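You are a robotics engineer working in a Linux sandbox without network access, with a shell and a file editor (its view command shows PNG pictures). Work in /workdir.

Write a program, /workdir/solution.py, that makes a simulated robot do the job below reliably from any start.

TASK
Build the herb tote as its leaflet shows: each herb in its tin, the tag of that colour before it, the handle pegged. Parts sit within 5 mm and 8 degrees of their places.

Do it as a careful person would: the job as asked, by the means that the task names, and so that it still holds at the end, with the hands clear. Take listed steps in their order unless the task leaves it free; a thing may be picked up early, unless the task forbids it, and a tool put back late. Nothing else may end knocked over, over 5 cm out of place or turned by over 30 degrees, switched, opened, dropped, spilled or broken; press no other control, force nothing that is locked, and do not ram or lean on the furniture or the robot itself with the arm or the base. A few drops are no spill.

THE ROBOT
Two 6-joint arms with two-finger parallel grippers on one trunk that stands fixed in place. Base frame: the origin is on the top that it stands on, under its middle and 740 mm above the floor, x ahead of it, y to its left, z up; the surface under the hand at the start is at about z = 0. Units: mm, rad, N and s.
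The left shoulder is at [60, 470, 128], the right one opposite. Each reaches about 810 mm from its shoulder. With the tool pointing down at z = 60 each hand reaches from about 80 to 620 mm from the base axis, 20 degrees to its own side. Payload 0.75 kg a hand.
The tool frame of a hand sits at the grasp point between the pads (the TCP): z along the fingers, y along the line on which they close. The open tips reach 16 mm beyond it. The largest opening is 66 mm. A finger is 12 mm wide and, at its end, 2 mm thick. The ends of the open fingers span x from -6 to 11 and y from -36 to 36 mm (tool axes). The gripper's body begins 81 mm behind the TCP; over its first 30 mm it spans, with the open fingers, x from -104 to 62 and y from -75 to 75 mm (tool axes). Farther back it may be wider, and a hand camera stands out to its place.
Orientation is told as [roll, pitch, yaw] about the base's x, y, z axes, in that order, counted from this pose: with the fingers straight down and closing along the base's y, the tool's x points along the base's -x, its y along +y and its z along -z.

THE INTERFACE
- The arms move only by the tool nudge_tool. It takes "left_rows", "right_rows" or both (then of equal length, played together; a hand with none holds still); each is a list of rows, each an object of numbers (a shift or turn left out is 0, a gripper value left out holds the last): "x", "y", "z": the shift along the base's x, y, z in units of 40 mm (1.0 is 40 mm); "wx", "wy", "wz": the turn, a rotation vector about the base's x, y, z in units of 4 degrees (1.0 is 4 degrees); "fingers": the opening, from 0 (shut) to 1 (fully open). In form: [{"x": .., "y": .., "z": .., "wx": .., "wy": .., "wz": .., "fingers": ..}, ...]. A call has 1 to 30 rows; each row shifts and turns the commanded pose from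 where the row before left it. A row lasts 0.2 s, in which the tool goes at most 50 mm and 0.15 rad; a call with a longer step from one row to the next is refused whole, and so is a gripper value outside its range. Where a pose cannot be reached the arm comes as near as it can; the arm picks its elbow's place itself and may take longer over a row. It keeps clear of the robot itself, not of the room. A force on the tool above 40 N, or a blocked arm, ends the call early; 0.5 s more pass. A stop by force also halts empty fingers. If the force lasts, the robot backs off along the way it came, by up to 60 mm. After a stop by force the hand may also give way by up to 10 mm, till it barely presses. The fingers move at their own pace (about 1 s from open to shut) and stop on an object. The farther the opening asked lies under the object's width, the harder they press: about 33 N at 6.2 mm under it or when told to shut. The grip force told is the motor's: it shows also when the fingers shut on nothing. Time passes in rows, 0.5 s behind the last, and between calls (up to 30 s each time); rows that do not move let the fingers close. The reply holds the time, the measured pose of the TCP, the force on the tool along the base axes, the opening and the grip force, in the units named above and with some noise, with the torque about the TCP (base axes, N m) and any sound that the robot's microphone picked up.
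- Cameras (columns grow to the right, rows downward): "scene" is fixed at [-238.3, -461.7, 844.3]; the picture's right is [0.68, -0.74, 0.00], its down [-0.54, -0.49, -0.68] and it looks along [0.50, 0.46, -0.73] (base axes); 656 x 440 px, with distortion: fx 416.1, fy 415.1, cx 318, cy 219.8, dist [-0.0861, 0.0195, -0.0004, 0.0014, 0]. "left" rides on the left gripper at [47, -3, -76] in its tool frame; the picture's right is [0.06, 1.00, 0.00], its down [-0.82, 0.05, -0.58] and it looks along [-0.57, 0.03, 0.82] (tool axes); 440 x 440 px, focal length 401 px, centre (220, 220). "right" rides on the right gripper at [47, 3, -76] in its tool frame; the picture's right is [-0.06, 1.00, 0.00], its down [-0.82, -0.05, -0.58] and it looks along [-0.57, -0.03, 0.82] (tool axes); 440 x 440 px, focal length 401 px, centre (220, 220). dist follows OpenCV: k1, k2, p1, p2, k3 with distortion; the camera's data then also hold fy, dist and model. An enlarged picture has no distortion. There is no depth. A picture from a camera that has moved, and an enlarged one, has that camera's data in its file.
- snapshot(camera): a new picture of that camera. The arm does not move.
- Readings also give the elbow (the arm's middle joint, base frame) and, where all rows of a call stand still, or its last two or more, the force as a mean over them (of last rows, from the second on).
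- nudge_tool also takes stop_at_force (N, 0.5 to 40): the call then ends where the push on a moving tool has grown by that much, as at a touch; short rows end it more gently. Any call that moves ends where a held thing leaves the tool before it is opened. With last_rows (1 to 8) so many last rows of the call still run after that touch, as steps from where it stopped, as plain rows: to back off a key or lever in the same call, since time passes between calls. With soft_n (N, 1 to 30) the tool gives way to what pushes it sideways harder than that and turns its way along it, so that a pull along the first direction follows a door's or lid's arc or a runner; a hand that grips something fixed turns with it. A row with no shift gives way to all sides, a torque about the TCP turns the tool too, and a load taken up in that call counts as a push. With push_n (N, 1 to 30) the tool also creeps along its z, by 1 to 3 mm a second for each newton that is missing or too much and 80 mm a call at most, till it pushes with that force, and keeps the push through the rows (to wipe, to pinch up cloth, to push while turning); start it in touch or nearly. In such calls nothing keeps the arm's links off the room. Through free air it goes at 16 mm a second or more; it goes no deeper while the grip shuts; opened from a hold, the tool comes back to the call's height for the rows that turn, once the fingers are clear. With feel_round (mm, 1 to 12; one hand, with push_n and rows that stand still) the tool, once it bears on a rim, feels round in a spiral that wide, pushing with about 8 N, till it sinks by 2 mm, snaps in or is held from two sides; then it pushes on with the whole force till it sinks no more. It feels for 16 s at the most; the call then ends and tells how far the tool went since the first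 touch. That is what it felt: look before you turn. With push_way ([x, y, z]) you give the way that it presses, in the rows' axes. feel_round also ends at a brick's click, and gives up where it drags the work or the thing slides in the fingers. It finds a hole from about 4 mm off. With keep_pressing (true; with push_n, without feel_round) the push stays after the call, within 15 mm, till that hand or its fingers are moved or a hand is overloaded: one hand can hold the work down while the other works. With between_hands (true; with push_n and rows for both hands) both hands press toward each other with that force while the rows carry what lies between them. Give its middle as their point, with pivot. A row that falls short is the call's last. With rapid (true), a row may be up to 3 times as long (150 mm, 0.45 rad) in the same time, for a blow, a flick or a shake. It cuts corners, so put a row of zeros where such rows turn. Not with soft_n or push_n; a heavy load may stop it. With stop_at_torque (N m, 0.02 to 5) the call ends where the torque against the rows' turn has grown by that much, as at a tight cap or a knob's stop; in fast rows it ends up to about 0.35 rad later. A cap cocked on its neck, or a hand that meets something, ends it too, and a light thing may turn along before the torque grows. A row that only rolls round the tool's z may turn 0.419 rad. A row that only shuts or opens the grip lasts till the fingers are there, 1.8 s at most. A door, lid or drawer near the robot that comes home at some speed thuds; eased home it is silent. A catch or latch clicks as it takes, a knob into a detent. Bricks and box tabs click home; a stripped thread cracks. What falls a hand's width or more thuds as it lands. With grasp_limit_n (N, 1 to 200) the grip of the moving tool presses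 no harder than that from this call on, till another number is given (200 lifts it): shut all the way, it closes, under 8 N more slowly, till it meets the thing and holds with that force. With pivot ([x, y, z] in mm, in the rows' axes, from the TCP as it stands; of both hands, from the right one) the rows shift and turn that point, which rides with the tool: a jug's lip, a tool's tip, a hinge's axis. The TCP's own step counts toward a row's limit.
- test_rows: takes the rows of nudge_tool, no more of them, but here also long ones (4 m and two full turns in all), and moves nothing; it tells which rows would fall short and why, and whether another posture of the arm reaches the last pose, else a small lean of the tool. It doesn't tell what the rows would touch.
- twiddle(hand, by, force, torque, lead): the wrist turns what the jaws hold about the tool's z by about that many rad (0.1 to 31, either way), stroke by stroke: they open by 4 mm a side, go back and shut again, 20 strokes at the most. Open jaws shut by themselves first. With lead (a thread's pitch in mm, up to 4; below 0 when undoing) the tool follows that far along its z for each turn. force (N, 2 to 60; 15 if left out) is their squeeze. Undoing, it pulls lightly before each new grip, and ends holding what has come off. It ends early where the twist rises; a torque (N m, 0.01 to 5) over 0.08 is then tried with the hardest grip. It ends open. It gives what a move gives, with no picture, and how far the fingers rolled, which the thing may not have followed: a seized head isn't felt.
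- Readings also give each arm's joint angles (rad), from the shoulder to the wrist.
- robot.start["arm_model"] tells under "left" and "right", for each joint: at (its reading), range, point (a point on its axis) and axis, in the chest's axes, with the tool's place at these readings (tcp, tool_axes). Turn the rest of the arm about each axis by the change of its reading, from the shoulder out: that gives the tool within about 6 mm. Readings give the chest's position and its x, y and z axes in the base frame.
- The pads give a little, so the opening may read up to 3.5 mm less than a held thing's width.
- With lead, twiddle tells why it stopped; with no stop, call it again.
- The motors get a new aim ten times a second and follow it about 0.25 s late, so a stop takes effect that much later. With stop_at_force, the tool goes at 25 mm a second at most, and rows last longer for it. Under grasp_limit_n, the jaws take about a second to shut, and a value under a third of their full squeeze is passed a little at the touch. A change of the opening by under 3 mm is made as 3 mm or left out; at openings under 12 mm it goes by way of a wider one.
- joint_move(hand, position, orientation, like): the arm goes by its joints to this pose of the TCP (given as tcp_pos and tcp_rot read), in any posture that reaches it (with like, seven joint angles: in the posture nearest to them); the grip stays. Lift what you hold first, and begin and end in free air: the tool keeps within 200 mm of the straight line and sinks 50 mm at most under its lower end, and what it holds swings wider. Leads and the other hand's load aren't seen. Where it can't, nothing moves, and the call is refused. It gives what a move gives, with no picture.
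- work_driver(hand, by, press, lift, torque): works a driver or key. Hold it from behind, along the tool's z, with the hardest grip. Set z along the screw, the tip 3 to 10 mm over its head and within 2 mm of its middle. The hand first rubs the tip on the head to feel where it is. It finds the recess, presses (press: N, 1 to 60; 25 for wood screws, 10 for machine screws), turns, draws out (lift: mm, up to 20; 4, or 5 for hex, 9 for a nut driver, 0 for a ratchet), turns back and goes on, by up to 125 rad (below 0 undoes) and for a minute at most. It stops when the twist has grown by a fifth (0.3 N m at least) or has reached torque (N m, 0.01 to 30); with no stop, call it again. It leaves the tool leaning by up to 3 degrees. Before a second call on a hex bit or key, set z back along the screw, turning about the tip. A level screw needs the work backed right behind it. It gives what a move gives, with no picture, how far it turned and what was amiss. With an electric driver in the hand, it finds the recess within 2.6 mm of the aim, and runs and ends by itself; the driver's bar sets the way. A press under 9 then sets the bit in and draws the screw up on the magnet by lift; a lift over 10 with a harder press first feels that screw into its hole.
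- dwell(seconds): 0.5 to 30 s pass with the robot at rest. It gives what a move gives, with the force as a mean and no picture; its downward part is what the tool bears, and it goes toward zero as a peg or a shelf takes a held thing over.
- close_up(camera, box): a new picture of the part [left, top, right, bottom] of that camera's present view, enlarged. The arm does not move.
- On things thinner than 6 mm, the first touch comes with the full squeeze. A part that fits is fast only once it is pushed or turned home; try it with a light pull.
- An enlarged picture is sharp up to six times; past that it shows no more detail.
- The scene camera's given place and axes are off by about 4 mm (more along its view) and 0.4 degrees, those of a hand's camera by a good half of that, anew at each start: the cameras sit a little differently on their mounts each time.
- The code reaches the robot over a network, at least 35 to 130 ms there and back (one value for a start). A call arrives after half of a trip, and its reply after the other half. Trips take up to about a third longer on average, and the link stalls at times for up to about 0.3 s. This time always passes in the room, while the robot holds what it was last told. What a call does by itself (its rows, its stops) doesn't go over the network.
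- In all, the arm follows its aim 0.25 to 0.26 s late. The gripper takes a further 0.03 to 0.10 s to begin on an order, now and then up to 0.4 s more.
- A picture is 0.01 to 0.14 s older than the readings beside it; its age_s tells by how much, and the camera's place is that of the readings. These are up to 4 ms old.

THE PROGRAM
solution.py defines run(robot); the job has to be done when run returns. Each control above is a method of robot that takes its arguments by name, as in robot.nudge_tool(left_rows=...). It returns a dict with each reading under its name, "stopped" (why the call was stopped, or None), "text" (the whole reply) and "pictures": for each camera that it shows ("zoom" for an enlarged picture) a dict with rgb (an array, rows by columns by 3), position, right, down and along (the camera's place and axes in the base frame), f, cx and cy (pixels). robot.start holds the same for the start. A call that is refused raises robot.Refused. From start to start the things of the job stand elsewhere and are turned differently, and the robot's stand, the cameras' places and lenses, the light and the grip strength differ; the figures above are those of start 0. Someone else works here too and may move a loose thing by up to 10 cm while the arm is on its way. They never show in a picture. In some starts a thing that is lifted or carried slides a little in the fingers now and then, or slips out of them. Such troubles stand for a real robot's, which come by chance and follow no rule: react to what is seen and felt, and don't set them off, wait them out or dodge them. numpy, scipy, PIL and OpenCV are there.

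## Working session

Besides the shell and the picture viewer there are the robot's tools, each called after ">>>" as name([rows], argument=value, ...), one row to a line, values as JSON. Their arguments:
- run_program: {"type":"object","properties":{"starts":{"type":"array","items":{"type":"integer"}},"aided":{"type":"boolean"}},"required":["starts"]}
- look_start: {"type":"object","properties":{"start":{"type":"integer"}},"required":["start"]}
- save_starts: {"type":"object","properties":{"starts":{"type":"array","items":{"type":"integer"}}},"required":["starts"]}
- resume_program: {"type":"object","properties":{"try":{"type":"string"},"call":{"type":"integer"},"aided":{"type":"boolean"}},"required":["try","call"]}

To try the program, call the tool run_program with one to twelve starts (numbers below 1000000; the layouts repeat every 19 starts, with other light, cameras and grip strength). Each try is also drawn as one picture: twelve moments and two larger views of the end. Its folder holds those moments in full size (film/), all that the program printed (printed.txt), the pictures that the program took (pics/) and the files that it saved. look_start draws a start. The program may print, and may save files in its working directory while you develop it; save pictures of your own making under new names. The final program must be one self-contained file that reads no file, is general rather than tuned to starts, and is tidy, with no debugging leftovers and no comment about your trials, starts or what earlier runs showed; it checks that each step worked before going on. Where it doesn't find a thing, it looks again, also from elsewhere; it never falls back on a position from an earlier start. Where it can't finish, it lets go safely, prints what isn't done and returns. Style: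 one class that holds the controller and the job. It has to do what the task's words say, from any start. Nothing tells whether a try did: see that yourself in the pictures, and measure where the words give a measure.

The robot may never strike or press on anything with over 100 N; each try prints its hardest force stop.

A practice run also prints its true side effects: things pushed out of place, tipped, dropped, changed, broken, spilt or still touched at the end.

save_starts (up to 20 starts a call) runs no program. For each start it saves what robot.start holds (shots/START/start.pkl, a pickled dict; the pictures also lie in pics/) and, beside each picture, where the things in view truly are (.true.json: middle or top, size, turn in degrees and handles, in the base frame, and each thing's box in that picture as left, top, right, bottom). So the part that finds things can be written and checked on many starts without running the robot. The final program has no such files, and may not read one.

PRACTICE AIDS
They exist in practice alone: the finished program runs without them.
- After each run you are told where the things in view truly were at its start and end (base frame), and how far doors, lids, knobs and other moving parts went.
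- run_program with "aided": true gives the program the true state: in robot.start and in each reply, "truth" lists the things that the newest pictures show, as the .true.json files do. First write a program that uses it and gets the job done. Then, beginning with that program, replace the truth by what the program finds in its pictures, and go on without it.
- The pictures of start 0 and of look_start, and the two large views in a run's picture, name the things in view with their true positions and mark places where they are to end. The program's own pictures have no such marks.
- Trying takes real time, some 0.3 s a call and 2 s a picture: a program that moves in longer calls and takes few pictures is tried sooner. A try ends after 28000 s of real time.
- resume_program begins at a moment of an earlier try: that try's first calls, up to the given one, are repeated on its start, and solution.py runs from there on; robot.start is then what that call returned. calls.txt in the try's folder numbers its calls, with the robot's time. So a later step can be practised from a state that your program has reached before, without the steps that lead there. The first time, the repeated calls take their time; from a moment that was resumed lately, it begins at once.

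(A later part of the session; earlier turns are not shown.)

View /workdir/view/a.png

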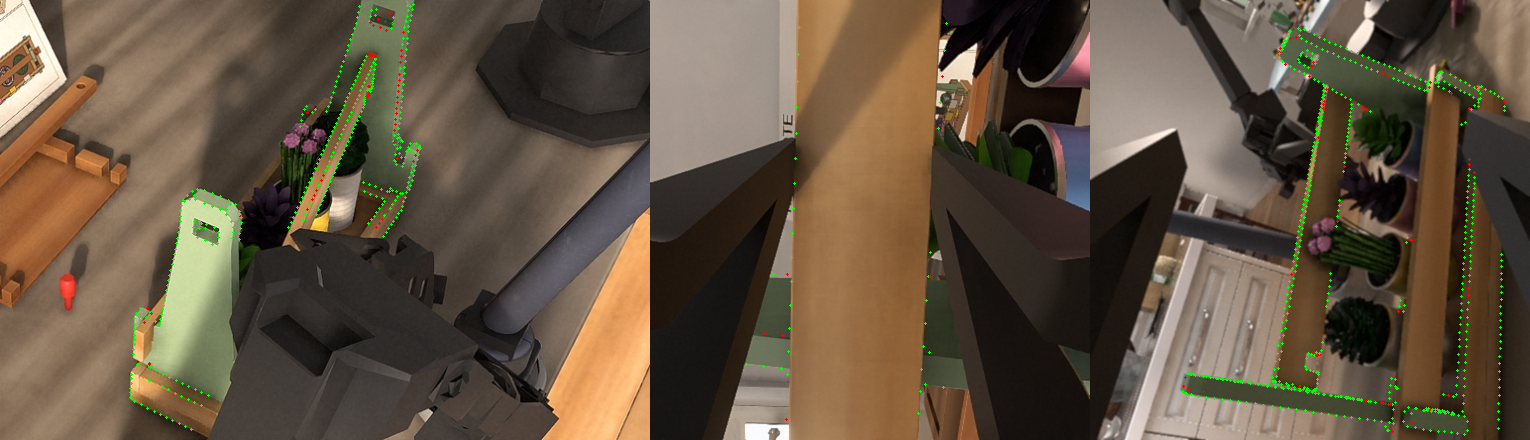

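```bash
cd /workdir; wc -l src/*; cat src/00_head.py src/10_solids.py src/15_parts.py
```

```text
   108 src/00_head.py
   127 src/10_solids.py
   116 src/15_parts.py
    21 src/17_colours.py
    79 src/18_grasps.py
    65 src/19_places.py
   191 src/20_arm.py
   121 src/25_world.py
    69 src/30_camera.py
   139 src/35_survey.py
   143 src/40_fit.py
   244 src/45_find.py
    97 src/47_fallen.py
   221 src/50_plan.py
   306 src/55_track.py
   333 src/60_handle.py
   131 src/70_job.py
  2511 total
"""Builds the herb tote with two arms, from camera pictures and joint readings.

Lengths are in mm and angles in rad. Poses are 4 x 4 matrices in the base frame.
"""
import functools
import itertools
from types import SimpleNamespace as Record

import cv2
import numpy as np
from scipy.ndimage import map_coordinates
from scipy.spatial import ConvexHull
from scipy.spatial.transform import Rotation

HANDS = ("left", "right")
OTHER = {"left": "right", "right": "left"}
SIDE = {"left": 1.0, "right": -1.0}
X, Y, Z = np.eye(3)

SHOULDER = {hand: np.array([60.0, 470.0 * SIDE[hand], 128.0]) for hand in HANDS}
UPPER_ARM, FOREARM, HAND_LENGTH = np.array([59.55, 0.0, 300.0]), 300.0, 199.8
JOINT_LOW = np.array([-2.6, -1.6, 0.42, -2.98, 0.16, -2.98])
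JOINT_HIGH = np.array([2.6, 1.18, 2.85, 2.98, 2.15, 2.98])
FULL_OPENING, TIP, PADS = 66.0, 17.0, 11 * Z
SWING = np.array([400, 400, 320, 110, 200, 50])  # about how many mm a radian of each joint moves the hand

# A soft joint rests SAG * load behind its aim, give or take PLAY + PLAY_GAIN * |load|.
SAG = np.array([0.0, -2.6, -2.4, -11.0, -7.0, 0.0]) * 1e-3
PLAY = np.array([2.3, 3.8, 4.5, 2.8, 3.0, 2.8]) * 1e-3
PLAY_GAIN = np.array([0.0, 1.4, 0.4, 0.0, 0.0, 0.0]) * 1e-3

REST = {hand: np.array([0.3 * SIDE[hand], -0.5, 1.6, 0.0, 1.7, 0.0]) for hand in HANDS}
# Where the left camera goes to survey its half of the table (x, y, z), and the spot that it faces (x, y).
SURVEY = np.array([(200, 560, 430, 480, 380), (230, 420, 430, 330, 650), (180, 330, 430, 430, 80),
                   (380, 100, 420, 380, 420), (330, 60, 430, 400, 20), (130, 60, 420, 140, 0),
                   (130, 220, 430, 130, 200), (300, 260, 450, 300, 260), (470, 300, 440, 600, 280),
                   (480, 470, 430, 620, 500), (420, 420, 450, 180, 340), (330, 480, 450, 330, 480),
                   (400, 660, 430, 470, 680), (170, 640, 430, 180, 640), (290, 230, 400, 70, 300)], float)
AIM_DOUBT = 0.002  # how far a camera's aim may still be off after calibration
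SURE = 0.52  # the support by the edges in pictures that leaves no doubt of a pose
LEAFLET_ZONE, LEAFLET_FACING = np.array([590.0, 70.0, 130.0]), np.array([-0.866, 0.0, 0.5])


def require(condition, trouble):
    if not condition:
        raise RuntimeError(trouble)


def unit(v):
    return v / np.maximum(np.linalg.norm(v, axis=-1, keepdims=True), 1e-12)


def joined(records):
    return Record(**{key: np.concatenate([vars(record)[key] for record in records]) for key in vars(records[0])})


def chosen_rows(record, rows):
    return Record(**{key: value[rows] for key, value in vars(record).items()})


def skew(v):
    x, y, z = np.moveaxis(np.asarray(v, float), -1, 0)
    zero = np.zeros_like(x)
    return np.stack([zero, -z, y, z, zero, -x, -y, x, zero], -1).reshape(x.shape + (3, 3))


def spin(vector):
    """The rotation matrices of rotation vectors."""
    angle = np.maximum(np.linalg.norm(vector, axis=-1), 1e-12)[..., None, None]
    cross = skew(vector) / angle
    return np.eye(3) + np.sin(angle) * cross + (1 - np.cos(angle)) * cross @ cross


def about(axis, angle):
    return spin(np.multiply.outer(angle, axis))


def spin_of(rotation):
    return Rotation.from_matrix(rotation).as_rotvec()


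def pose(position=(0, 0, 0), rotation=np.eye(3)):
    position = np.asarray(position, float)
    result = np.zeros(np.broadcast_shapes(position.shape[:-1], rotation.shape[:-2]) + (4, 4))
    result[..., :3, :3], result[..., :3, 3], result[..., 3, 3] = rotation, position, 1
    return result


def inverse(frame):
    back = np.swapaxes(frame[..., :3, :3], -1, -2)
    return pose(-(back @ frame[..., :3, 3:])[..., 0], back)


def apply(frame, points):
    return points @ np.swapaxes(frame[..., :3, :3], -1, -2) + (
        frame[:3, 3] if frame.ndim == 2 else frame[..., None, :3, 3])


def moved(frame, step):
    """A pose shifted by step[:3] and turned about its own origin by step[3:], in base axes."""
    return pose(frame[..., :3, 3] + step[..., :3], spin(step[..., 3:]) @ frame[..., :3, :3])


def step_between(start, end):
    turn = spin_of(end[..., :3, :3] @ np.swapaxes(start[..., :3, :3], -1, -2))
    return np.concatenate([end[..., :3, 3] - start[..., :3, 3], turn], -1)


# -------------------------------------------------------------------- solids

def box(x, y, z):
    return np.array(list(itertools.product(x, y, z)), float)


def ring(radius, z, sides=12):
    angle = np.arange(sides) * 2 * np.pi / sides
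    return np.stack([radius * np.cos(angle), radius * np.sin(angle), np.full(sides, float(z))], 1)


def drum(radius, low, high, top=None):
    return np.vstack([ring(radius, low), ring(radius if top is None else top, high)])


def convex(points):
    """A convex solid: its corners, its planes (padded to one count) and the ends of its edges."""
    hull = ConvexHull(points)
    _, first, face = np.unique(hull.equations.round(2) + 0.0, axis=0, return_index=True, return_inverse=True)
    ridges = [np.delete(hull.simplices[a], k) for a, beside in enumerate(hull.neighbors)
              for k, b in enumerate(beside) if a < b and face[a] != face[b]]
    return Record(corners=points[hull.vertices], planes=np.resize(hull.equations[first], (max(14, len(first)), 4)),
                  ridges=points[np.array(ridges)])


def dots_on(solids, spacing):
    """Points along the edges of solids."""
    dots = [np.linspace(a, b, int(np.linalg.norm(b - a) / spacing) + 2)
            for solid in solids for a, b in solid.ridges]
    return np.unique(np.vstack(dots).round(2), axis=0)


def balls_in(corners, cell):
    """Balls (x, y, z, radius) that fill a box."""
    low, size = corners.min(0), np.ptp(corners, axis=0)
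    count = np.ceil(size / cell).astype(int)
    centres = low + (box(*map(range, count)) + 0.5) * size / count
    return np.c_[centres, np.full(len(centres), 0.43 * np.linalg.norm(size / count))]


def gather(placed):
    """Arrays for quick tests, from (owner, pose, solid) entries."""
    planes, low, high = [], [], []
    for _, frame, solid in placed:
        normals, corners = solid.planes[:, :3] @ frame[:3, :3].T, apply(frame, solid.corners)
        planes.append(np.c_[normals, solid.planes[:, 3] - normals @ frame[:3, 3]])
        low.append(corners.min(0))
        high.append(corners.max(0))
    return Record(owners=[entry[0] for entry in placed], planes=np.array(planes, np.float32).reshape(-1, 14, 4),
                  low=np.reshape(low, (-1, 3)), high=np.reshape(high, (-1, 3)))


def gaps(world, points, radii, enough=25.0):
    """For each set of balls, its least distance from the solids of a world, up to `enough`."""
    result = np.full(points.shape[:-1], enough, np.float32)
    flat, least = np.ascontiguousarray(points.reshape(-1, 3).T, np.float32), result.reshape(-1)
    radii = np.broadcast_to(radii, result.shape).reshape(-1).astype(np.float32)
    low, high = flat - (radii + enough), flat + (radii + enough)
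    for k in np.flatnonzero(((world.low < high.max(1)) & (world.high > low.min(1))).all(1)):
        near = np.flatnonzero(low[2] < world.high[k, 2])
        for axis in (1, 0):
            near = near[(low[axis, near] < world.high[k, axis]) & (high[axis, near] > world.low[k, axis])]
        if len(near):
            sides = np.maximum(world.planes[k, :, :3] @ flat[:, near] + world.planes[k, :, 3:], -99)
            outside = np.maximum(world.low[k, :, None] - flat[:, near], flat[:, near] - world.high[k, :, None])
            bounds = np.linalg.norm(np.maximum(outside, 0), axis=0)
            distance = np.maximum(sides.max(0), np.where(bounds > 0, bounds, -99))
            least[near] = np.minimum(least[near], distance - radii[near])
    return result.min(-1)


def burial(world, eye, points, slack=0.0):
    """For each point: what share of its way to the eye lies behind the solids, shrunk by `slack`."""
    result = np.zeros(len(points), np.float32)
    rays = (eye - points).astype(np.float32)
    middle, radius = (world.low + world.high) / 2, np.linalg.norm(world.high - world.low, axis=1) / 2
    along = np.clip((middle - eye) @ unit(-rays).T, 0, np.linalg.norm(rays, axis=1))
    miss = ((middle - eye) ** 2).sum(1)[:, None] - 2 * along * ((middle - eye) @ unit(-rays).T) + along ** 2
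    for k, close in enumerate(miss < radius[:, None] ** 2):
        near = np.flatnonzero(close)
        if len(near):
            normals = world.planes[k, :, :3]
            depth, rate = normals @ points[near].T + world.planes[k, :, 3:] + slack, normals @ rays[near].T
            cross = -depth / np.where(np.abs(rate) < 1e-6, 1e-6, rate)
            enter = np.where(rate <= -1e-6, cross, 0).max(0, initial=0)
            leave = np.where(rate > -1e-6, cross, 1).min(0, initial=1)
            result[near] = np.maximum(result[near], leave * (enter < leave))
    return result


def hidden(world, eye, points, slack=0.0):
    return burial(world, eye, points, slack) > 0


# -------------------------------------------------------------------- the robot's shape

def finger_piece(*sections):
    """A stretch of the finger on the +y side of the shut gripper, from (z, x range, y range) cuts."""
    return convex(np.vstack([box(x, y, (z,)) for z, x, y in sections]))


FINGER_CUTS = ((TIP, (-1, 8), (0, 1.8)), (0, (-9, 13), (1.5, 9.5)), (-30, (-22, 20), (4, 24.5)),
               (-45, (-27, 28), (5.5, 28)), (-68, (-21, 21), (7.5, 28)))
FINGER = [finger_piece(a, b) for a, b in zip(FINGER_CUTS, FINGER_CUTS[1:])]
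FINGER_DOTS = dots_on(FINGER, 7.0)
# Boxes of the arm: index of the link frame, corners, size of the balls that stand for the box.
ARM_BOXES = ((1, box((-22, 22), (-50, 50), (-25, 75)), 60), (1, box((-17, 17), (-22, 22), (75, 270)), 50),
             (1, box((-22, 85), (-50, 50), (265, 328)), 60), (2, box((-24, 24), (-52, 52), (-25, 80)), 55),
             (2, box((-20, 20), (-24, 24), (80, 215)), 48), (3, box((-26, 26), (-36, 36), (-90, 22)), 40),
             (4, box((-30, 30), (-33, 33), (0, 75)), 40), (5, box((-40, 16), (-22, 22), (-132, -96)), 30),
             (5, box((-22, 22), (-75, 75), (-96, -68)), 22), (5, box((22, 63), (-12, 12), (-98, -72)), 21),
             (5, box((-112, -62), (-22, 22), (-135, -90)), 26), (5, box((-62, -40), (-16, 16), (-132, -112)), 32))
ARM_SOLIDS = [(link, convex(corners)) for link, corners, _ in ARM_BOXES]
ARM_BALLS = [(link, balls_in(corners, cell)) for link, corners, cell in ARM_BOXES]
HAND_BALLS = np.vstack([balls for link, balls in ARM_BALLS if link == 5])
FOOT = [convex(drum(106, 0, 22)), convex(drum(68, 22, 82)), convex(drum(60, 82, 150)),
        convex(box((-205, -60), (-48, 48), (0, 72)))]
# The robot itself keeps its hands this far from the feet of its arms and from its trunk.
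KEEP_OUT = ([convex(drum(110, 0, 82) + SHOULDER[hand] * [1, 1, 0]) for hand in HANDS]
            + [convex(drum(56, 0, 50)), convex(drum(50, 50, 125))])
TRUNK = [convex(drum(47, 0, 50)), convex(drum(40, 50, 115)),
         convex(np.vstack([ring(27, 90), ring(28, 580) - 160 * X])), convex(box((-190, -60), (-60, 60), (580, 760)))]
TABLE = convex(box((-400, 900), (-1200, 1200), (-200, 0)))
UNSEEN = [convex(box((x, 900), (-1200, 1200), (0, z))) for x, z in ((-100, 175), (370, 285), (690, 1200))]
OUTSKIRTS = [convex(box((200, 900), y, (0, 290))) for y in ((-1200, -640), (780, 1200))]
CLUTTER_HEIGHT = 75.0


# -------------------------------------------------------------------- the parts

def depth_in(solids, points):
    """How deep points lie in a set of solids; negative outside."""
    return -np.min([(points @ solid.planes[:, :3].T + solid.planes[:, 3]).max(-1) for solid in solids], axis=0)


def creases(solids, spacing, least):
    """Points and directions along those edges that remain when solids are joined; at least so many to an edge."""
    rows, turn = [], (np.arange(24) + 0.5) * np.pi / 12
    for a, b in np.concatenate([solid.ridges for solid in solids]):
        along, count = unit(b - a), max(least, round(np.linalg.norm(b - a) / spacing))
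        across = unit(np.cross(along, np.eye(3)[np.abs(along).argmin()]))
        points = a + np.outer((np.arange(count) + 0.5) / count, b - a)
        inside = (depth_in(solids, points[:, None] + 0.5 * about(along, turn) @ across) > 0).mean(1)
        rows += [np.r_[point, along] for point in points[(np.abs(inside - 0.5) > 0.1) & (inside < 0.95)]]
    rows = np.array(rows)
    return rows[np.unique(rows[:, :3].round(), axis=0, return_index=True)[1]]


def circle(radius, z, x=0.0, count=24):
    points = ring(radius, 0, count)
    return np.hstack([points + (x, 0, z), np.cross(Z, points) / radius])


def shape(colours, rests, pieces, circles=(), outline=(), spacing=6.0, least=1, block=False):
    """A part's model: convex solids, sharp edges, and the (z, radius) outline of a round one.

    Each of its rests is a rotation vector, a height above the table, and the level at which it shows best.
    """
    solids, corners = [convex(piece) for piece in pieces], np.vstack(pieces)
    middle, size = (corners.min(0) + corners.max(0)) / 2, np.ptp(corners, axis=0)
    edged = [convex(corners)] if block else solids
    core = middle + size * np.random.default_rng(0).uniform(-0.5, 0.5, (1500, 3))
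    return Record(colours=colours.split(), rests=rests, solids=solids, corners=corners, middle=middle, size=size,
                  dots=dots_on(edged, 9.0), core=core[depth_in(solids, core) > 0][:150],
                  outline=np.reshape(outline, (-1, 2)), bulk=gather([(None, np.eye(4), solid) for solid in solids]),
                  edges=np.vstack(([] if len(outline) else [creases(edged, spacing, least)]) + list(circles)))


def corner_shift(model, one, other):
    """How far, at most, a part's corners move from one pose to another."""
    return np.abs(apply(one, model.corners) - apply(other, model.corners)).max()


def both(piece, axis):
    return [piece, piece * (1 - 2 * axis)]


def slab(half, *corners):
    """A prism, 2 * half thick along x, from its (y, z) corners."""
    return np.array([(x, y, z) for x in (-half, half) for y, z in corners], float)


def web(x):
    """The holder's wood between two holes."""
    wedge = np.vstack([box((x - half, x + half), (y,), (0, 16)) for half, y in ((3.75, 9), (22, 28))])
    return [np.clip(piece, -131.5, 131.5) for piece in both(wedge, Y) + [box((x - 3.75, x + 3.75), (-9, 9), (0, 16))]]


def plug(colours, top, radius):
    """A herb: its root ball, and its leaves as an upright ellipsoid."""
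    cuts = [(76 + (top - 76) * height, radius * width) for height, width in ((0, 0.8), (0.4, 1), (0.6, 1), (0.85, 0.75), (1, 0.3))]
    leaves = [drum(lower, low, high, upper) for (low, lower), (high, upper) in zip(cuts, cuts[1:])]
    return shape("soil " + colours, [(UPRIGHT, 0, 70)] + lying(Y, 22), [drum(19, 0, 76, 22)] + leaves,
                 [circle(19, 0)], np.linspace((5, 19.2), (70, 21.8), 14))


def lying(axis, level):
    return [(side * np.pi / 2 * axis, 0, level) for side in (1, -1)]


def kind_of(name):
    return name.rstrip(" 12")


UPRIGHT, TAG_THICKNESS = 0 * Z, 3.0
SLOT_X, SLAT_Y, TIN_X, PEG_X = 151.5, 43.0, (-96.0, -32.0, 32.0, 96.0), 167.5
DECK, NOTCH_Z, HOLE_Z, HEAD_GAP = 14.0, 53.5, 193.25, 3.0
COLOURS, HERBS = ("blue", "pink", "yellow", "white"), ("basil", "sage", "chives", "parsley")
SHAPES = {
    "floor": shape("pine", [(UPRIGHT, 0, 30)],
                   [box((-158, 158), (-42, 42), (0, DECK))] + both(box((-170, 170), (42, 50), (0, 36)), Y)
                   + both(box((158, 170), (-42, 42), (0, 36)), X) + both(box((133, 145), (-42, 42), (DECK, 36)), X)),
    "holder": shape("brown", [(UPRIGHT, 0, 14)], both(box((-131.5, 131.5), (28, 41), (0, 16)), Y)
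                    + [piece for x in range(-128, 129, 64) for piece in web(x)],
                    [circle(28.25, 16, x) for x in TIN_X], block=True),
    "board": shape("green", [(UPRIGHT, 5, 60)] + lying(Y, 10),
                   [box((-6, 6), (-41, 41), (0, 24)), box((-6, 6), (-56, 56), (24, NOTCH_Z)),
                             box((-6, 6), (-38.5, 38.5), (NOTCH_Z, 74)),
                             slab(6, (-34, 74), (34, 74), (21.2, 185), (-21.2, 185)),
                             slab(6, (-21, 201.5), (21, 201.5), (21, 212), (13, 220), (-13, 220), (-21, 212))]
                   + both(box((-6, 6), (47.5, 56), (NOTCH_Z, 74)), Y) + both(box((-6, 6), (10, 21), (185, 201.5)), Y)),
    "slat": shape("pine", [(UPRIGHT, 5, 34)] + lying(X, 7),
                  [box((-172, 172), (-4, 4), (12, 34)), box((-145, 145), (-4, 4), (0, 12))]
                  + both(box((159, 172), (-4, 4), (0, 12)), X), least=4),
    "handle": shape("brown", [(UPRIGHT, 19, 31), (UPRIGHT, 0, 12), (np.pi / 2 * X, 0, 16)],
                    [box((-184, 184), (-9, 9), (-7, 7))],
                    [circle(4.4, z, x, 20) for x in (-PEG_X, PEG_X) for z in (-7, 7)], least=11),
    "peg": shape("red", [(UPRIGHT, 0, 30), (np.pi * X, 0, 14)] + lying(1.1 * Y, 7),
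                 [drum(3.45, 0, 22), drum(7, 22, 37), drum(7, 37, 40, 5)],
                 [circle(1.8, 0, count=6), circle(6.9, 22, count=16), circle(5, 40, count=16)],
                 [(z, 3.45) for z in range(5, 21, 2)] + [(z, 7) for z in range(23, 37, 2)]),
    "stand": shape("brown pine", [(UPRIGHT, 0, 24)], [box((-100, 100), (-52, 52), (0, 26))]),
    "rail": shape("brown", [(UPRIGHT, 0, 6)], [box((-125, 125), (-20, 20), (0, 7)), box((-125, 125), (-4, 4), (7, 33))]),
    "rack": shape("brown", [(UPRIGHT, 0, 6)], [box((-100, 100), (-56, 56), (0, 5))] + both(box((85, 100), (-56, 56), (5, 19)), X)),
    "basil": plug("basil", 126, 23.5), "sage": plug("sage", 132, 23),
    "chives": plug("chives blossom rose", 148, 21.5), "parsley": plug("parsley", 124, 24.5)}
for colour in COLOURS:
    shades = colour + {"blue": " sky", "pink": " rose", "yellow": " lemon"}.get(colour, "")
    SHAPES[colour + " tin"] = shape(shades, [(UPRIGHT, 0, 14), (np.pi / 2 * Y, 0, 30)], [drum(26.5, 0, 80)], [circle(26, 0), circle(26.3, 77.3), circle(25.3, 80)],
                                    [(z, 26) for z in range(6, 76, 5)])
    SHAPES[colour + " tag"] = shape(shades, [(-2.3 * X, 0, 18)],
                                    [box((-22, 22), (-TAG_THICKNESS, 0), (-19, 19)), box((-12, 12), (0, 13), (1.8, 4.8)),
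                                     box((-12, 12), (10.5, 13), (-11, 1.8))], spacing=3.0)
```

```bash
cd /workdir; cat src/60_handle.py
```

```text
    # ---------------------------------------------------------------- taking and passing

    def approach(self, hand, tool):
        """Travels to a tool pose, with the other hand out of the way."""
        self.rest(OTHER[hand])
        require(any(self.travel(hand, self.solve(hand, tool)) for _ in range(2)), "no free way was found")

    def advance(self, hand, goal, way):
        """Goes one way to a tool pose, in steps so short that a touch stays light. Tells how far it fell short."""
        short, before = (goal - self.tool(hand))[:3, 3] @ way, np.inf
        while 1 < short < before - 2:
            self.glide(hand, pose(-max(short - 8, 0) * way) @ goal, 6, learn=0)
            short, before = (goal - self.tool(hand))[:3, 3] @ way, short
        return short

    def grasp(self, name, hand, grasp):
        """Shuts a hand on a part, steering by its own camera. Draws back if that fails.

        The handle looks much the same when rolled by a quarter turn, so its width in the fingers has the last word.
        """
        def tool_at(back):
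            return skewed(self.where(name), skew) @ grasp.tool @ pose(-back * Z)

        play, skew = getattr(grasp, "play", PLAYS[0]), getattr(grasp, "skew", 0)
        opening, tips = min(grasp.span + play, FULL_OPENING), 12 * Z[None]
        start = tool_at(STANDOFF + grasp.depth)
        self.set_fingers(hand, min(opening, self.width[hand]))
        self.approach(hand, start)
        self.set_fingers(hand, opening)
        try:
            for back in np.linspace(STANDOFF + grasp.depth, 20, 3 if grasp.depth else 2):
                self.glide(hand, tool_at(back))
                self.settle(hand, tool_at(back), tips, 1.5, 3)
                body, views = self.tracked(name), [self.look(hand)]
                self.fit([body], views)
                require(body.support > 0.35 if body.seen > 20
                        else body.support > 0.6 and body.seen > 8 or self.colour_fits(name, views), "it has moved")
                if body.support > 0.45 and body.seen > 12:
                    self.note({name: body.pose})
            self.settle(hand, tool_at(20), tips, 0.8, 4, tool_at(0)[:3, 2])
            require(self.advance(hand, tool_at(0), tool_at(0)[:3, 2]) < 7 and self.settle(hand, tool_at(0), tips, 1.0, 3) < 4,
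                    "the fingers met something")
            self.set_fingers(hand, 0, GRIP.get(kind_of(name).split()[-1], 200))
            require(abs(self.width[hand] + 1 - grasp.width) < min(5, 0.5 * grasp.width + 0.5), "the fingers missed it")
        except RuntimeError:
            self.setbacks[hand].append(start @ pose((STANDOFF + grasp.depth) * Z))
            self.set_fingers(hand, opening)
            self.glide(hand, start)
            raise
        if name == "handle" and abs(self.width[hand] + 1 - grasp.width) > 2.5 and not self.is_threaded():
            other_side = SHAPES[name].size[1:].sum() - grasp.width
            skew, grasp = skew + np.pi / 2, Record(**{**vars(grasp), "width": other_side, "span": other_side})
        grip = inverse(self.tool(hand)) @ self.where(name) @ pose(rotation=about(X, skew))
        return Record(name=name, grip=grip, grasp=grasp, width=self.width[hand])

    def let_go(self, hand):
        """Opens a hand, as wide as there is room, and draws it back."""
        hold = self.held[hand]
        if hold.name != "handle" or not self.is_threaded():
            self.relax(hand)
        self.parts[hold.name].pose = self.where(hold.name)
        openings = hold.grasp.span + RELEASE + np.array([10, 5, 0])
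        room = hand_gaps(self.obstacles(hand), np.array([self.tool(hand)] * 3), openings)
        del self.held[hand]
        self.set_fingers(hand, openings[np.argmax(np.minimum(room, 5))])
        self.glide(hand, self.tool(hand) @ pose(-(RETREAT + hold.grasp.depth) * Z))

    def check_hold(self, hand):
        hold = self.held[hand]
        if self.width[hand] < max(hold.width - 6, 0.4 * hold.width):
            self.lose(hold.name)
            del self.held[hand]
            self.set_fingers(hand, hold.grasp.span + RELEASE)
            require(False, "it slipped out of the fingers")

    def pick(self, name, hand, grasp):
        self.held[hand] = self.grasp(name, hand, grasp)
        self.glide(hand, pose(LIFT * Z) @ self.tool(hand))
        self.check_hold(hand)

    def hand_over(self, name, taker, grasp, frame):
        giver = OTHER[taker]
        self.approach(giver, frame @ inverse(self.held[giver].grip))
        self.check_hold(giver)
        require(self.measure([name], self.observe([name], self.middle(name)[None], 0.4)), "it was lost from sight")
        self.held[taker] = self.grasp(name, taker, grasp)
        self.let_go(giver)
        self.check_hold(taker)

    def carry(self, name, chain):
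        """Picks a part up, unless it is held, and passes it on as planned. Gives the hand that has it in the end."""
        require(chain.cost < np.inf, "no way to hold it was found")
        hand, grasp = chain.steps[0]
        if hand not in self.held:
            self.pick(name, hand, grasp)
        for number, (hand, grasp) in enumerate(chain.steps[1:]):
            self.hand_over(name, hand, grasp, chain.meetings[number])
        return hand

    # ---------------------------------------------------------------- placing

    def best_placing(self, name, hand, goal):
        """The numbers of the way and the seat that suit a part as it sits in the fingers."""
        cost, (way, seat) = self.placings(hand, name, self.present_grasp(hand), goal)
        require(np.isfinite(cost[0]), "it sat badly in the fingers")
        return way[0], seat[0]

    def set_down(self, name, chain):
        """Takes a part to a place on the table and stands it there, as level as it can be measured to be."""
        hand, goal = self.carry(name, chain), chain.goal
        for look in (True, False):
            way, seat = self.best_placing(name, hand, goal)
            tools = goal.ways[way].moves @ goal.seats[seat] @ inverse(self.held[hand].grip)
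            self.approach(hand, tools[0])
            self.check_hold(hand)
            if look:
                self.measure([name], self.observe([name], self.middle(name)[None], 0.6))
        self.glide(hand, pose(8 * Z) @ tools[-1])
        self.advance(hand, tools[-1], -Z)
        self.let_go(hand)

    def set_aside(self, name):
        for self.bold in (False, True):
            chain = self.plan(name, self.parking(name, self.middle(name)))
            if chain.cost < 30:
                break
        self.set_down(name, chain)

    def fetch(self, name):
        """Gets a part into a hand that can put it in its place, by way of the table if that is easier. Gives the hand."""
        chain = self.next_leg(name)
        if not chain.final:
            self.set_down(name, chain)
            self.locate(name)
            chain = self.plan(name, self.goal(name))
        return self.carry(name, chain)

    def put(self, name, hand):
        """Carries a part to its place in the tote, fits it in and lets go. Backs out if it will not go in."""
        place, hold = PLACES[name], self.held[hand]
        for _ in range(3):
            way, turn = self.best_placing(name, hand, self.goal(name))
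            way, hold.grip = place.ways[way], hold.grip @ inverse(place.turns[turn])
            self.approach(hand, self.seat(name) @ way.moves[0] @ inverse(hold.grip))
            if self.line_up(name, hand, way.stages[0].spots, 1.0) < 8:
                break
        insert = self.thread if name == "handle" else self.insert
        for number, stage in enumerate(way.stages):
            try:
                require(any(insert(name, hand, stage, spread) for spread in (0.4, 0.6, 0.8, 1, 1.3, 1)),
                        "it would not go in")
            except RuntimeError:
                self.setbacks[hand].append(self.seat(name) @ way.moves[-1] @ inverse(hold.grip))
                if name == "handle" and hand not in self.held:
                    self.glide(hand, self.tool(hand) @ pose(-RETREAT * Z), 10, learn=0)
                    raise
                for begun in way.stages[number::-1] if name == "handle" else ():
                    self.unthread(hand, begun)
                for move in way.moves[1::-1]:
                    self.glide(hand, self.seat(name) @ move @ inverse(hold.grip), 10, learn=0)
                raise
        if name == "handle":
            self.shuffle(hand)
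        self.let_go(hand)
        if name != "handle":
            self.parts[name].pose = self.seat(name)

    def line_up(self, name, hand, spots, error, loose=0 * Z):
        """Measures a held part against its base, to so small an error. Tells how much they were off."""
        def offset():
            return inverse(self.seat(name)) @ self.where(name)

        self.check_hold(hand)
        before, names = offset(), [name, *PLACES[name].base]
        for share in (1, 0.3):
            seen = self.measure(names + ["floor"], self.observe(names, apply(self.where(name), spots), share * error, loose))
            if name in seen and seen.keys() & names[1:]:
                break
        require(name in seen, "it was lost from sight")
        require(seen.keys() & names[1:], "its place was lost from sight")
        return np.linalg.norm(step_between(before, offset()) * np.repeat([1, 60], 3))

    def insert(self, name, hand, stage, spread):
        """One try at lowering a part into its place: measures, pecks at each opening and pushes. Tells whether it went in."""
        place, hold = PLACES[name], self.held[hand]
        up, size = self.seat(name)[:3, 2], np.abs(stage.spots).max() + 30

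        def tool_at(distance, aside=0 * Z, turn=0.0):
            return pose(aside) @ self.seat(name) @ pose(distance * Z, about(Z, turn)) @ inverse(hold.grip)

        def shifts():
            """Where the part's spots are, from where they belong."""
            return apply(self.where(name), stage.spots) - apply(self.seat(name), stage.spots)

        def sideways():
            return np.cross(np.cross(up, shifts().mean(0)), up)

        def heights():
            """How far the part's spots have yet to go, as the cameras see it."""
            self.check_hold(hand)
            views = self.glance(self.surroundings(name, apply(self.where(name), stage.spots)))
            self.measure([name, *place.base, "floor"], views)
            return shifts() @ up

        for _ in range(3):
            self.glide(hand, tool_at(stage.hover))
            self.settle(hand, tool_at(stage.hover), apply(hold.grip, stage.spots), 2, 4, up)
            if self.line_up(name, hand, stage.spots, 0.15 + 0.25 * place.play, up) < 6:
                break
        aside = 0 * Z
        for mouth in stage.mouths:
            for peck in range(5):
                stray = spread * min(peck, 2) / 2 * self.random.normal(size=4)
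                self.peck(hand, tool_at(mouth, aside + np.cross(up, stray[:3]), stray[3] / size),
                          apply(hold.grip, stage.spots), up, 0.5 * place.play)
                if (shifts() @ up).mean() < mouth - 3.2 and self.advance(hand, tool_at(mouth - 5, sideways()), -up) < 2.5:
                    ahead = heights()
                    if ahead.max() < mouth - 2 and np.ptp(ahead) < 6:
                        aside = sideways() / 2
                        break
                    if len(ahead) > 2:
                        caught = np.linalg.lstsq(stage.spots, ahead - ahead.mean())[0]
                        aside = aside - 0.9 * self.seat(name)[:3, :3] @ unit(caught)
            else:
                return False
        for _ in range(3):
            short, ahead = self.advance(hand, tool_at(stage.end - 1, aside), -up), heights()
            if ahead.max() < stage.end + 2.5 or short > 4:
                break
        return ahead.max() < stage.end + 4

    def peck(self, hand, tool, spots, back, within):
        """Takes spots of a held part from just before to a little beyond where they are at a tool pose.

        Joints stick and slip, so where one of them alone moves the spots nearly that way, the others hold still.
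        """
        q, spot = self.solve(hand, tool), apply(tool, spots.mean(0))
        jacobian = self.jacobian(hand, q, spot)
        rates = back @ jacobian[:3]
        shares = np.abs(rates) / np.linalg.norm(jacobian.T * np.repeat([1, 80], 3), axis=1)
        alone = np.eye(6)[shares.argmax()] / rates[shares.argmax()]
        step = alone if shares.max() > 0.9 else np.linalg.solve(jacobian, np.r_[back, 0 * Z])
        gate = self.tool(hand, q + 4.5 * step)
        self.glide(hand, gate, 8)
        self.settle(hand, gate, spots, within, 9, unit(jacobian[:3] @ step))
        ahead = (apply(self.tool(hand), spots.mean(0)) - spot) @ back
        self.follow(hand, [self.joints(hand) - (ahead + 6.5) * step], 4, learn=0)

    # ---------------------------------------------------------------- the handle between its boards

    def lean(self, board):
        """How far an end board's hole is, along the tote, from where it would be upright."""
        return apply(inverse(self.seat("handle")) @ self.where(board), HOLE_Z * Z)[0] - PLACES[board].at[0]

    def slide(self, hand, stage, distance, within, aside=0 * Z):
        """Takes the held handle to a distance along a stage. Gives the tool's pose there."""
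        start, grip = self.seat("handle") @ stage.start, self.held[hand].grip
        tool = pose(aside) @ start @ pose(distance * stage.back) @ inverse(grip)
        self.glide(hand, tool, 7, learn=0)
        self.settle(hand, tool, apply(grip, stage.spots), within, 3, start[:3, :3] @ stage.back)
        return tool

    def unthread(self, hand, stage):
        """Draws the handle back to where it waits before a stage, in measured steps, lest it drag the tote along."""
        reached = (inverse(self.seat("handle") @ stage.start) @ self.where("handle"))[:3, 3] @ stage.back
        for distance in np.linspace(reached, stage.hover, int(abs(stage.hover - reached) / 20) + 2):
            self.slide(hand, stage, distance, 1.0)
            self.measure(["handle", *BOARDS, "floor"], self.glance(self.surroundings("handle", self.key_spots("handle"))))

    def thread(self, name, hand, stage, spread):
        """One try at getting an end of the handle through a board. Tells whether it went in.

        The board leans away from a touch, so the end creeps on in small circles till it can lean no farther.
        """
        mouth, back = stage.mouths[0], (self.seat(name) @ stage.start)[:3, :3] @ stage.back

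        def depth():
            """How far the end has passed the board's face, as that leans now."""
            ahead = (apply(self.where(name), stage.spots[0]) - apply(self.seat(name) @ stage.start, stage.spots[0])) @ back
            return mouth + self.lean(stage.board) * (self.seat(name)[:3, 0] @ back) - ahead

        for _ in range(4):
            self.slide(hand, stage, stage.hover, 1.0)
            if self.line_up(name, hand, stage.spots, 0.4) < 3:
                break
        for step, distance in enumerate(np.arange(stage.hover + depth() + 2.5, mouth - 10, -2.5)):
            aside = min(0.5 * step, 1.5) * spread * about(back, 2.4 * step) @ unit(np.cross(back, Z))
            self.slide(hand, stage, distance, 0.6, aside)
        for distance in (mouth - 12, *np.linspace(mouth - 22, stage.end, int((mouth - stage.end) / 25) + 1)):
            self.advance(hand, self.slide(hand, stage, distance, 1.2), -back)
            self.line_up(name, hand, stage.spots[:1], 1.0)
            if depth() < (mouth - distance) / 2 - 3.5:
                return False
        return True

    def handle_shift(self):
        return apply(inverse(self.seat("handle")), self.middle("handle"))[0]

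    def peg_room(self):
        """The least gap that the head of a peg yet to go in will have to its board."""
        extras = [side * (self.handle_shift() - self.lean(board)) for side, board in zip((-1, 1), BOARDS)]
        return HEAD_GAP + min((extra for extra, peg in zip(extras, PEGS) if peg not in self.built), default=0)

    def is_threaded(self):
        ends = apply(inverse(self.seat("handle")) @ self.where("handle"), PEG_HOLES)
        return (np.abs(ends) < (195, 5, 6)).all()

    def shuffle(self, hand):
        """Works the threaded handle to and fro in ever shorter strokes, which leaves the boards upright and it centred."""
        def tool_at(shift):
            return self.seat("handle") @ pose((shift, 0, 1.25)) @ inverse(self.held[hand].grip)

        for _ in range(3):
            self.measure(["handle", *BOARDS, "floor"], self.observe(["handle", *BOARDS], self.key_spots("handle"), 0.5))
            if abs(self.handle_shift()) < 1.2 and self.peg_room() > 1.7 and max(map(abs, map(self.lean, BOARDS))) < 3.5:
                break
            for shift in STROKES:
                self.glide(hand, tool_at(shift), 8, learn=0)
            self.settle(hand, tool_at(0), apply(self.held[hand].grip, PEG_HOLES), 1.0, 3)

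    def even_out(self):
        """Takes hold of the threaded handle to centre it."""
        self.align("handle")
        strokes = Record(moves=pose(np.outer((-10, 10, 0), self.where("handle")[:3, 0])), cost=0)
        chain = self.plan("handle", Record(seats=self.where("handle")[None], costs=np.zeros(1), ways=[strokes]))
        require(chain.cost < np.inf, "no way to hold it was found")
        hand, grasp = chain.steps[0]
        self.held[hand] = self.grasp("handle", hand, grasp)
        self.shuffle(hand)
        self.let_go(hand)
        for peg in set(PEGS).intersection(self.built):
            self.parts[peg].pose = self.seat(peg)
```

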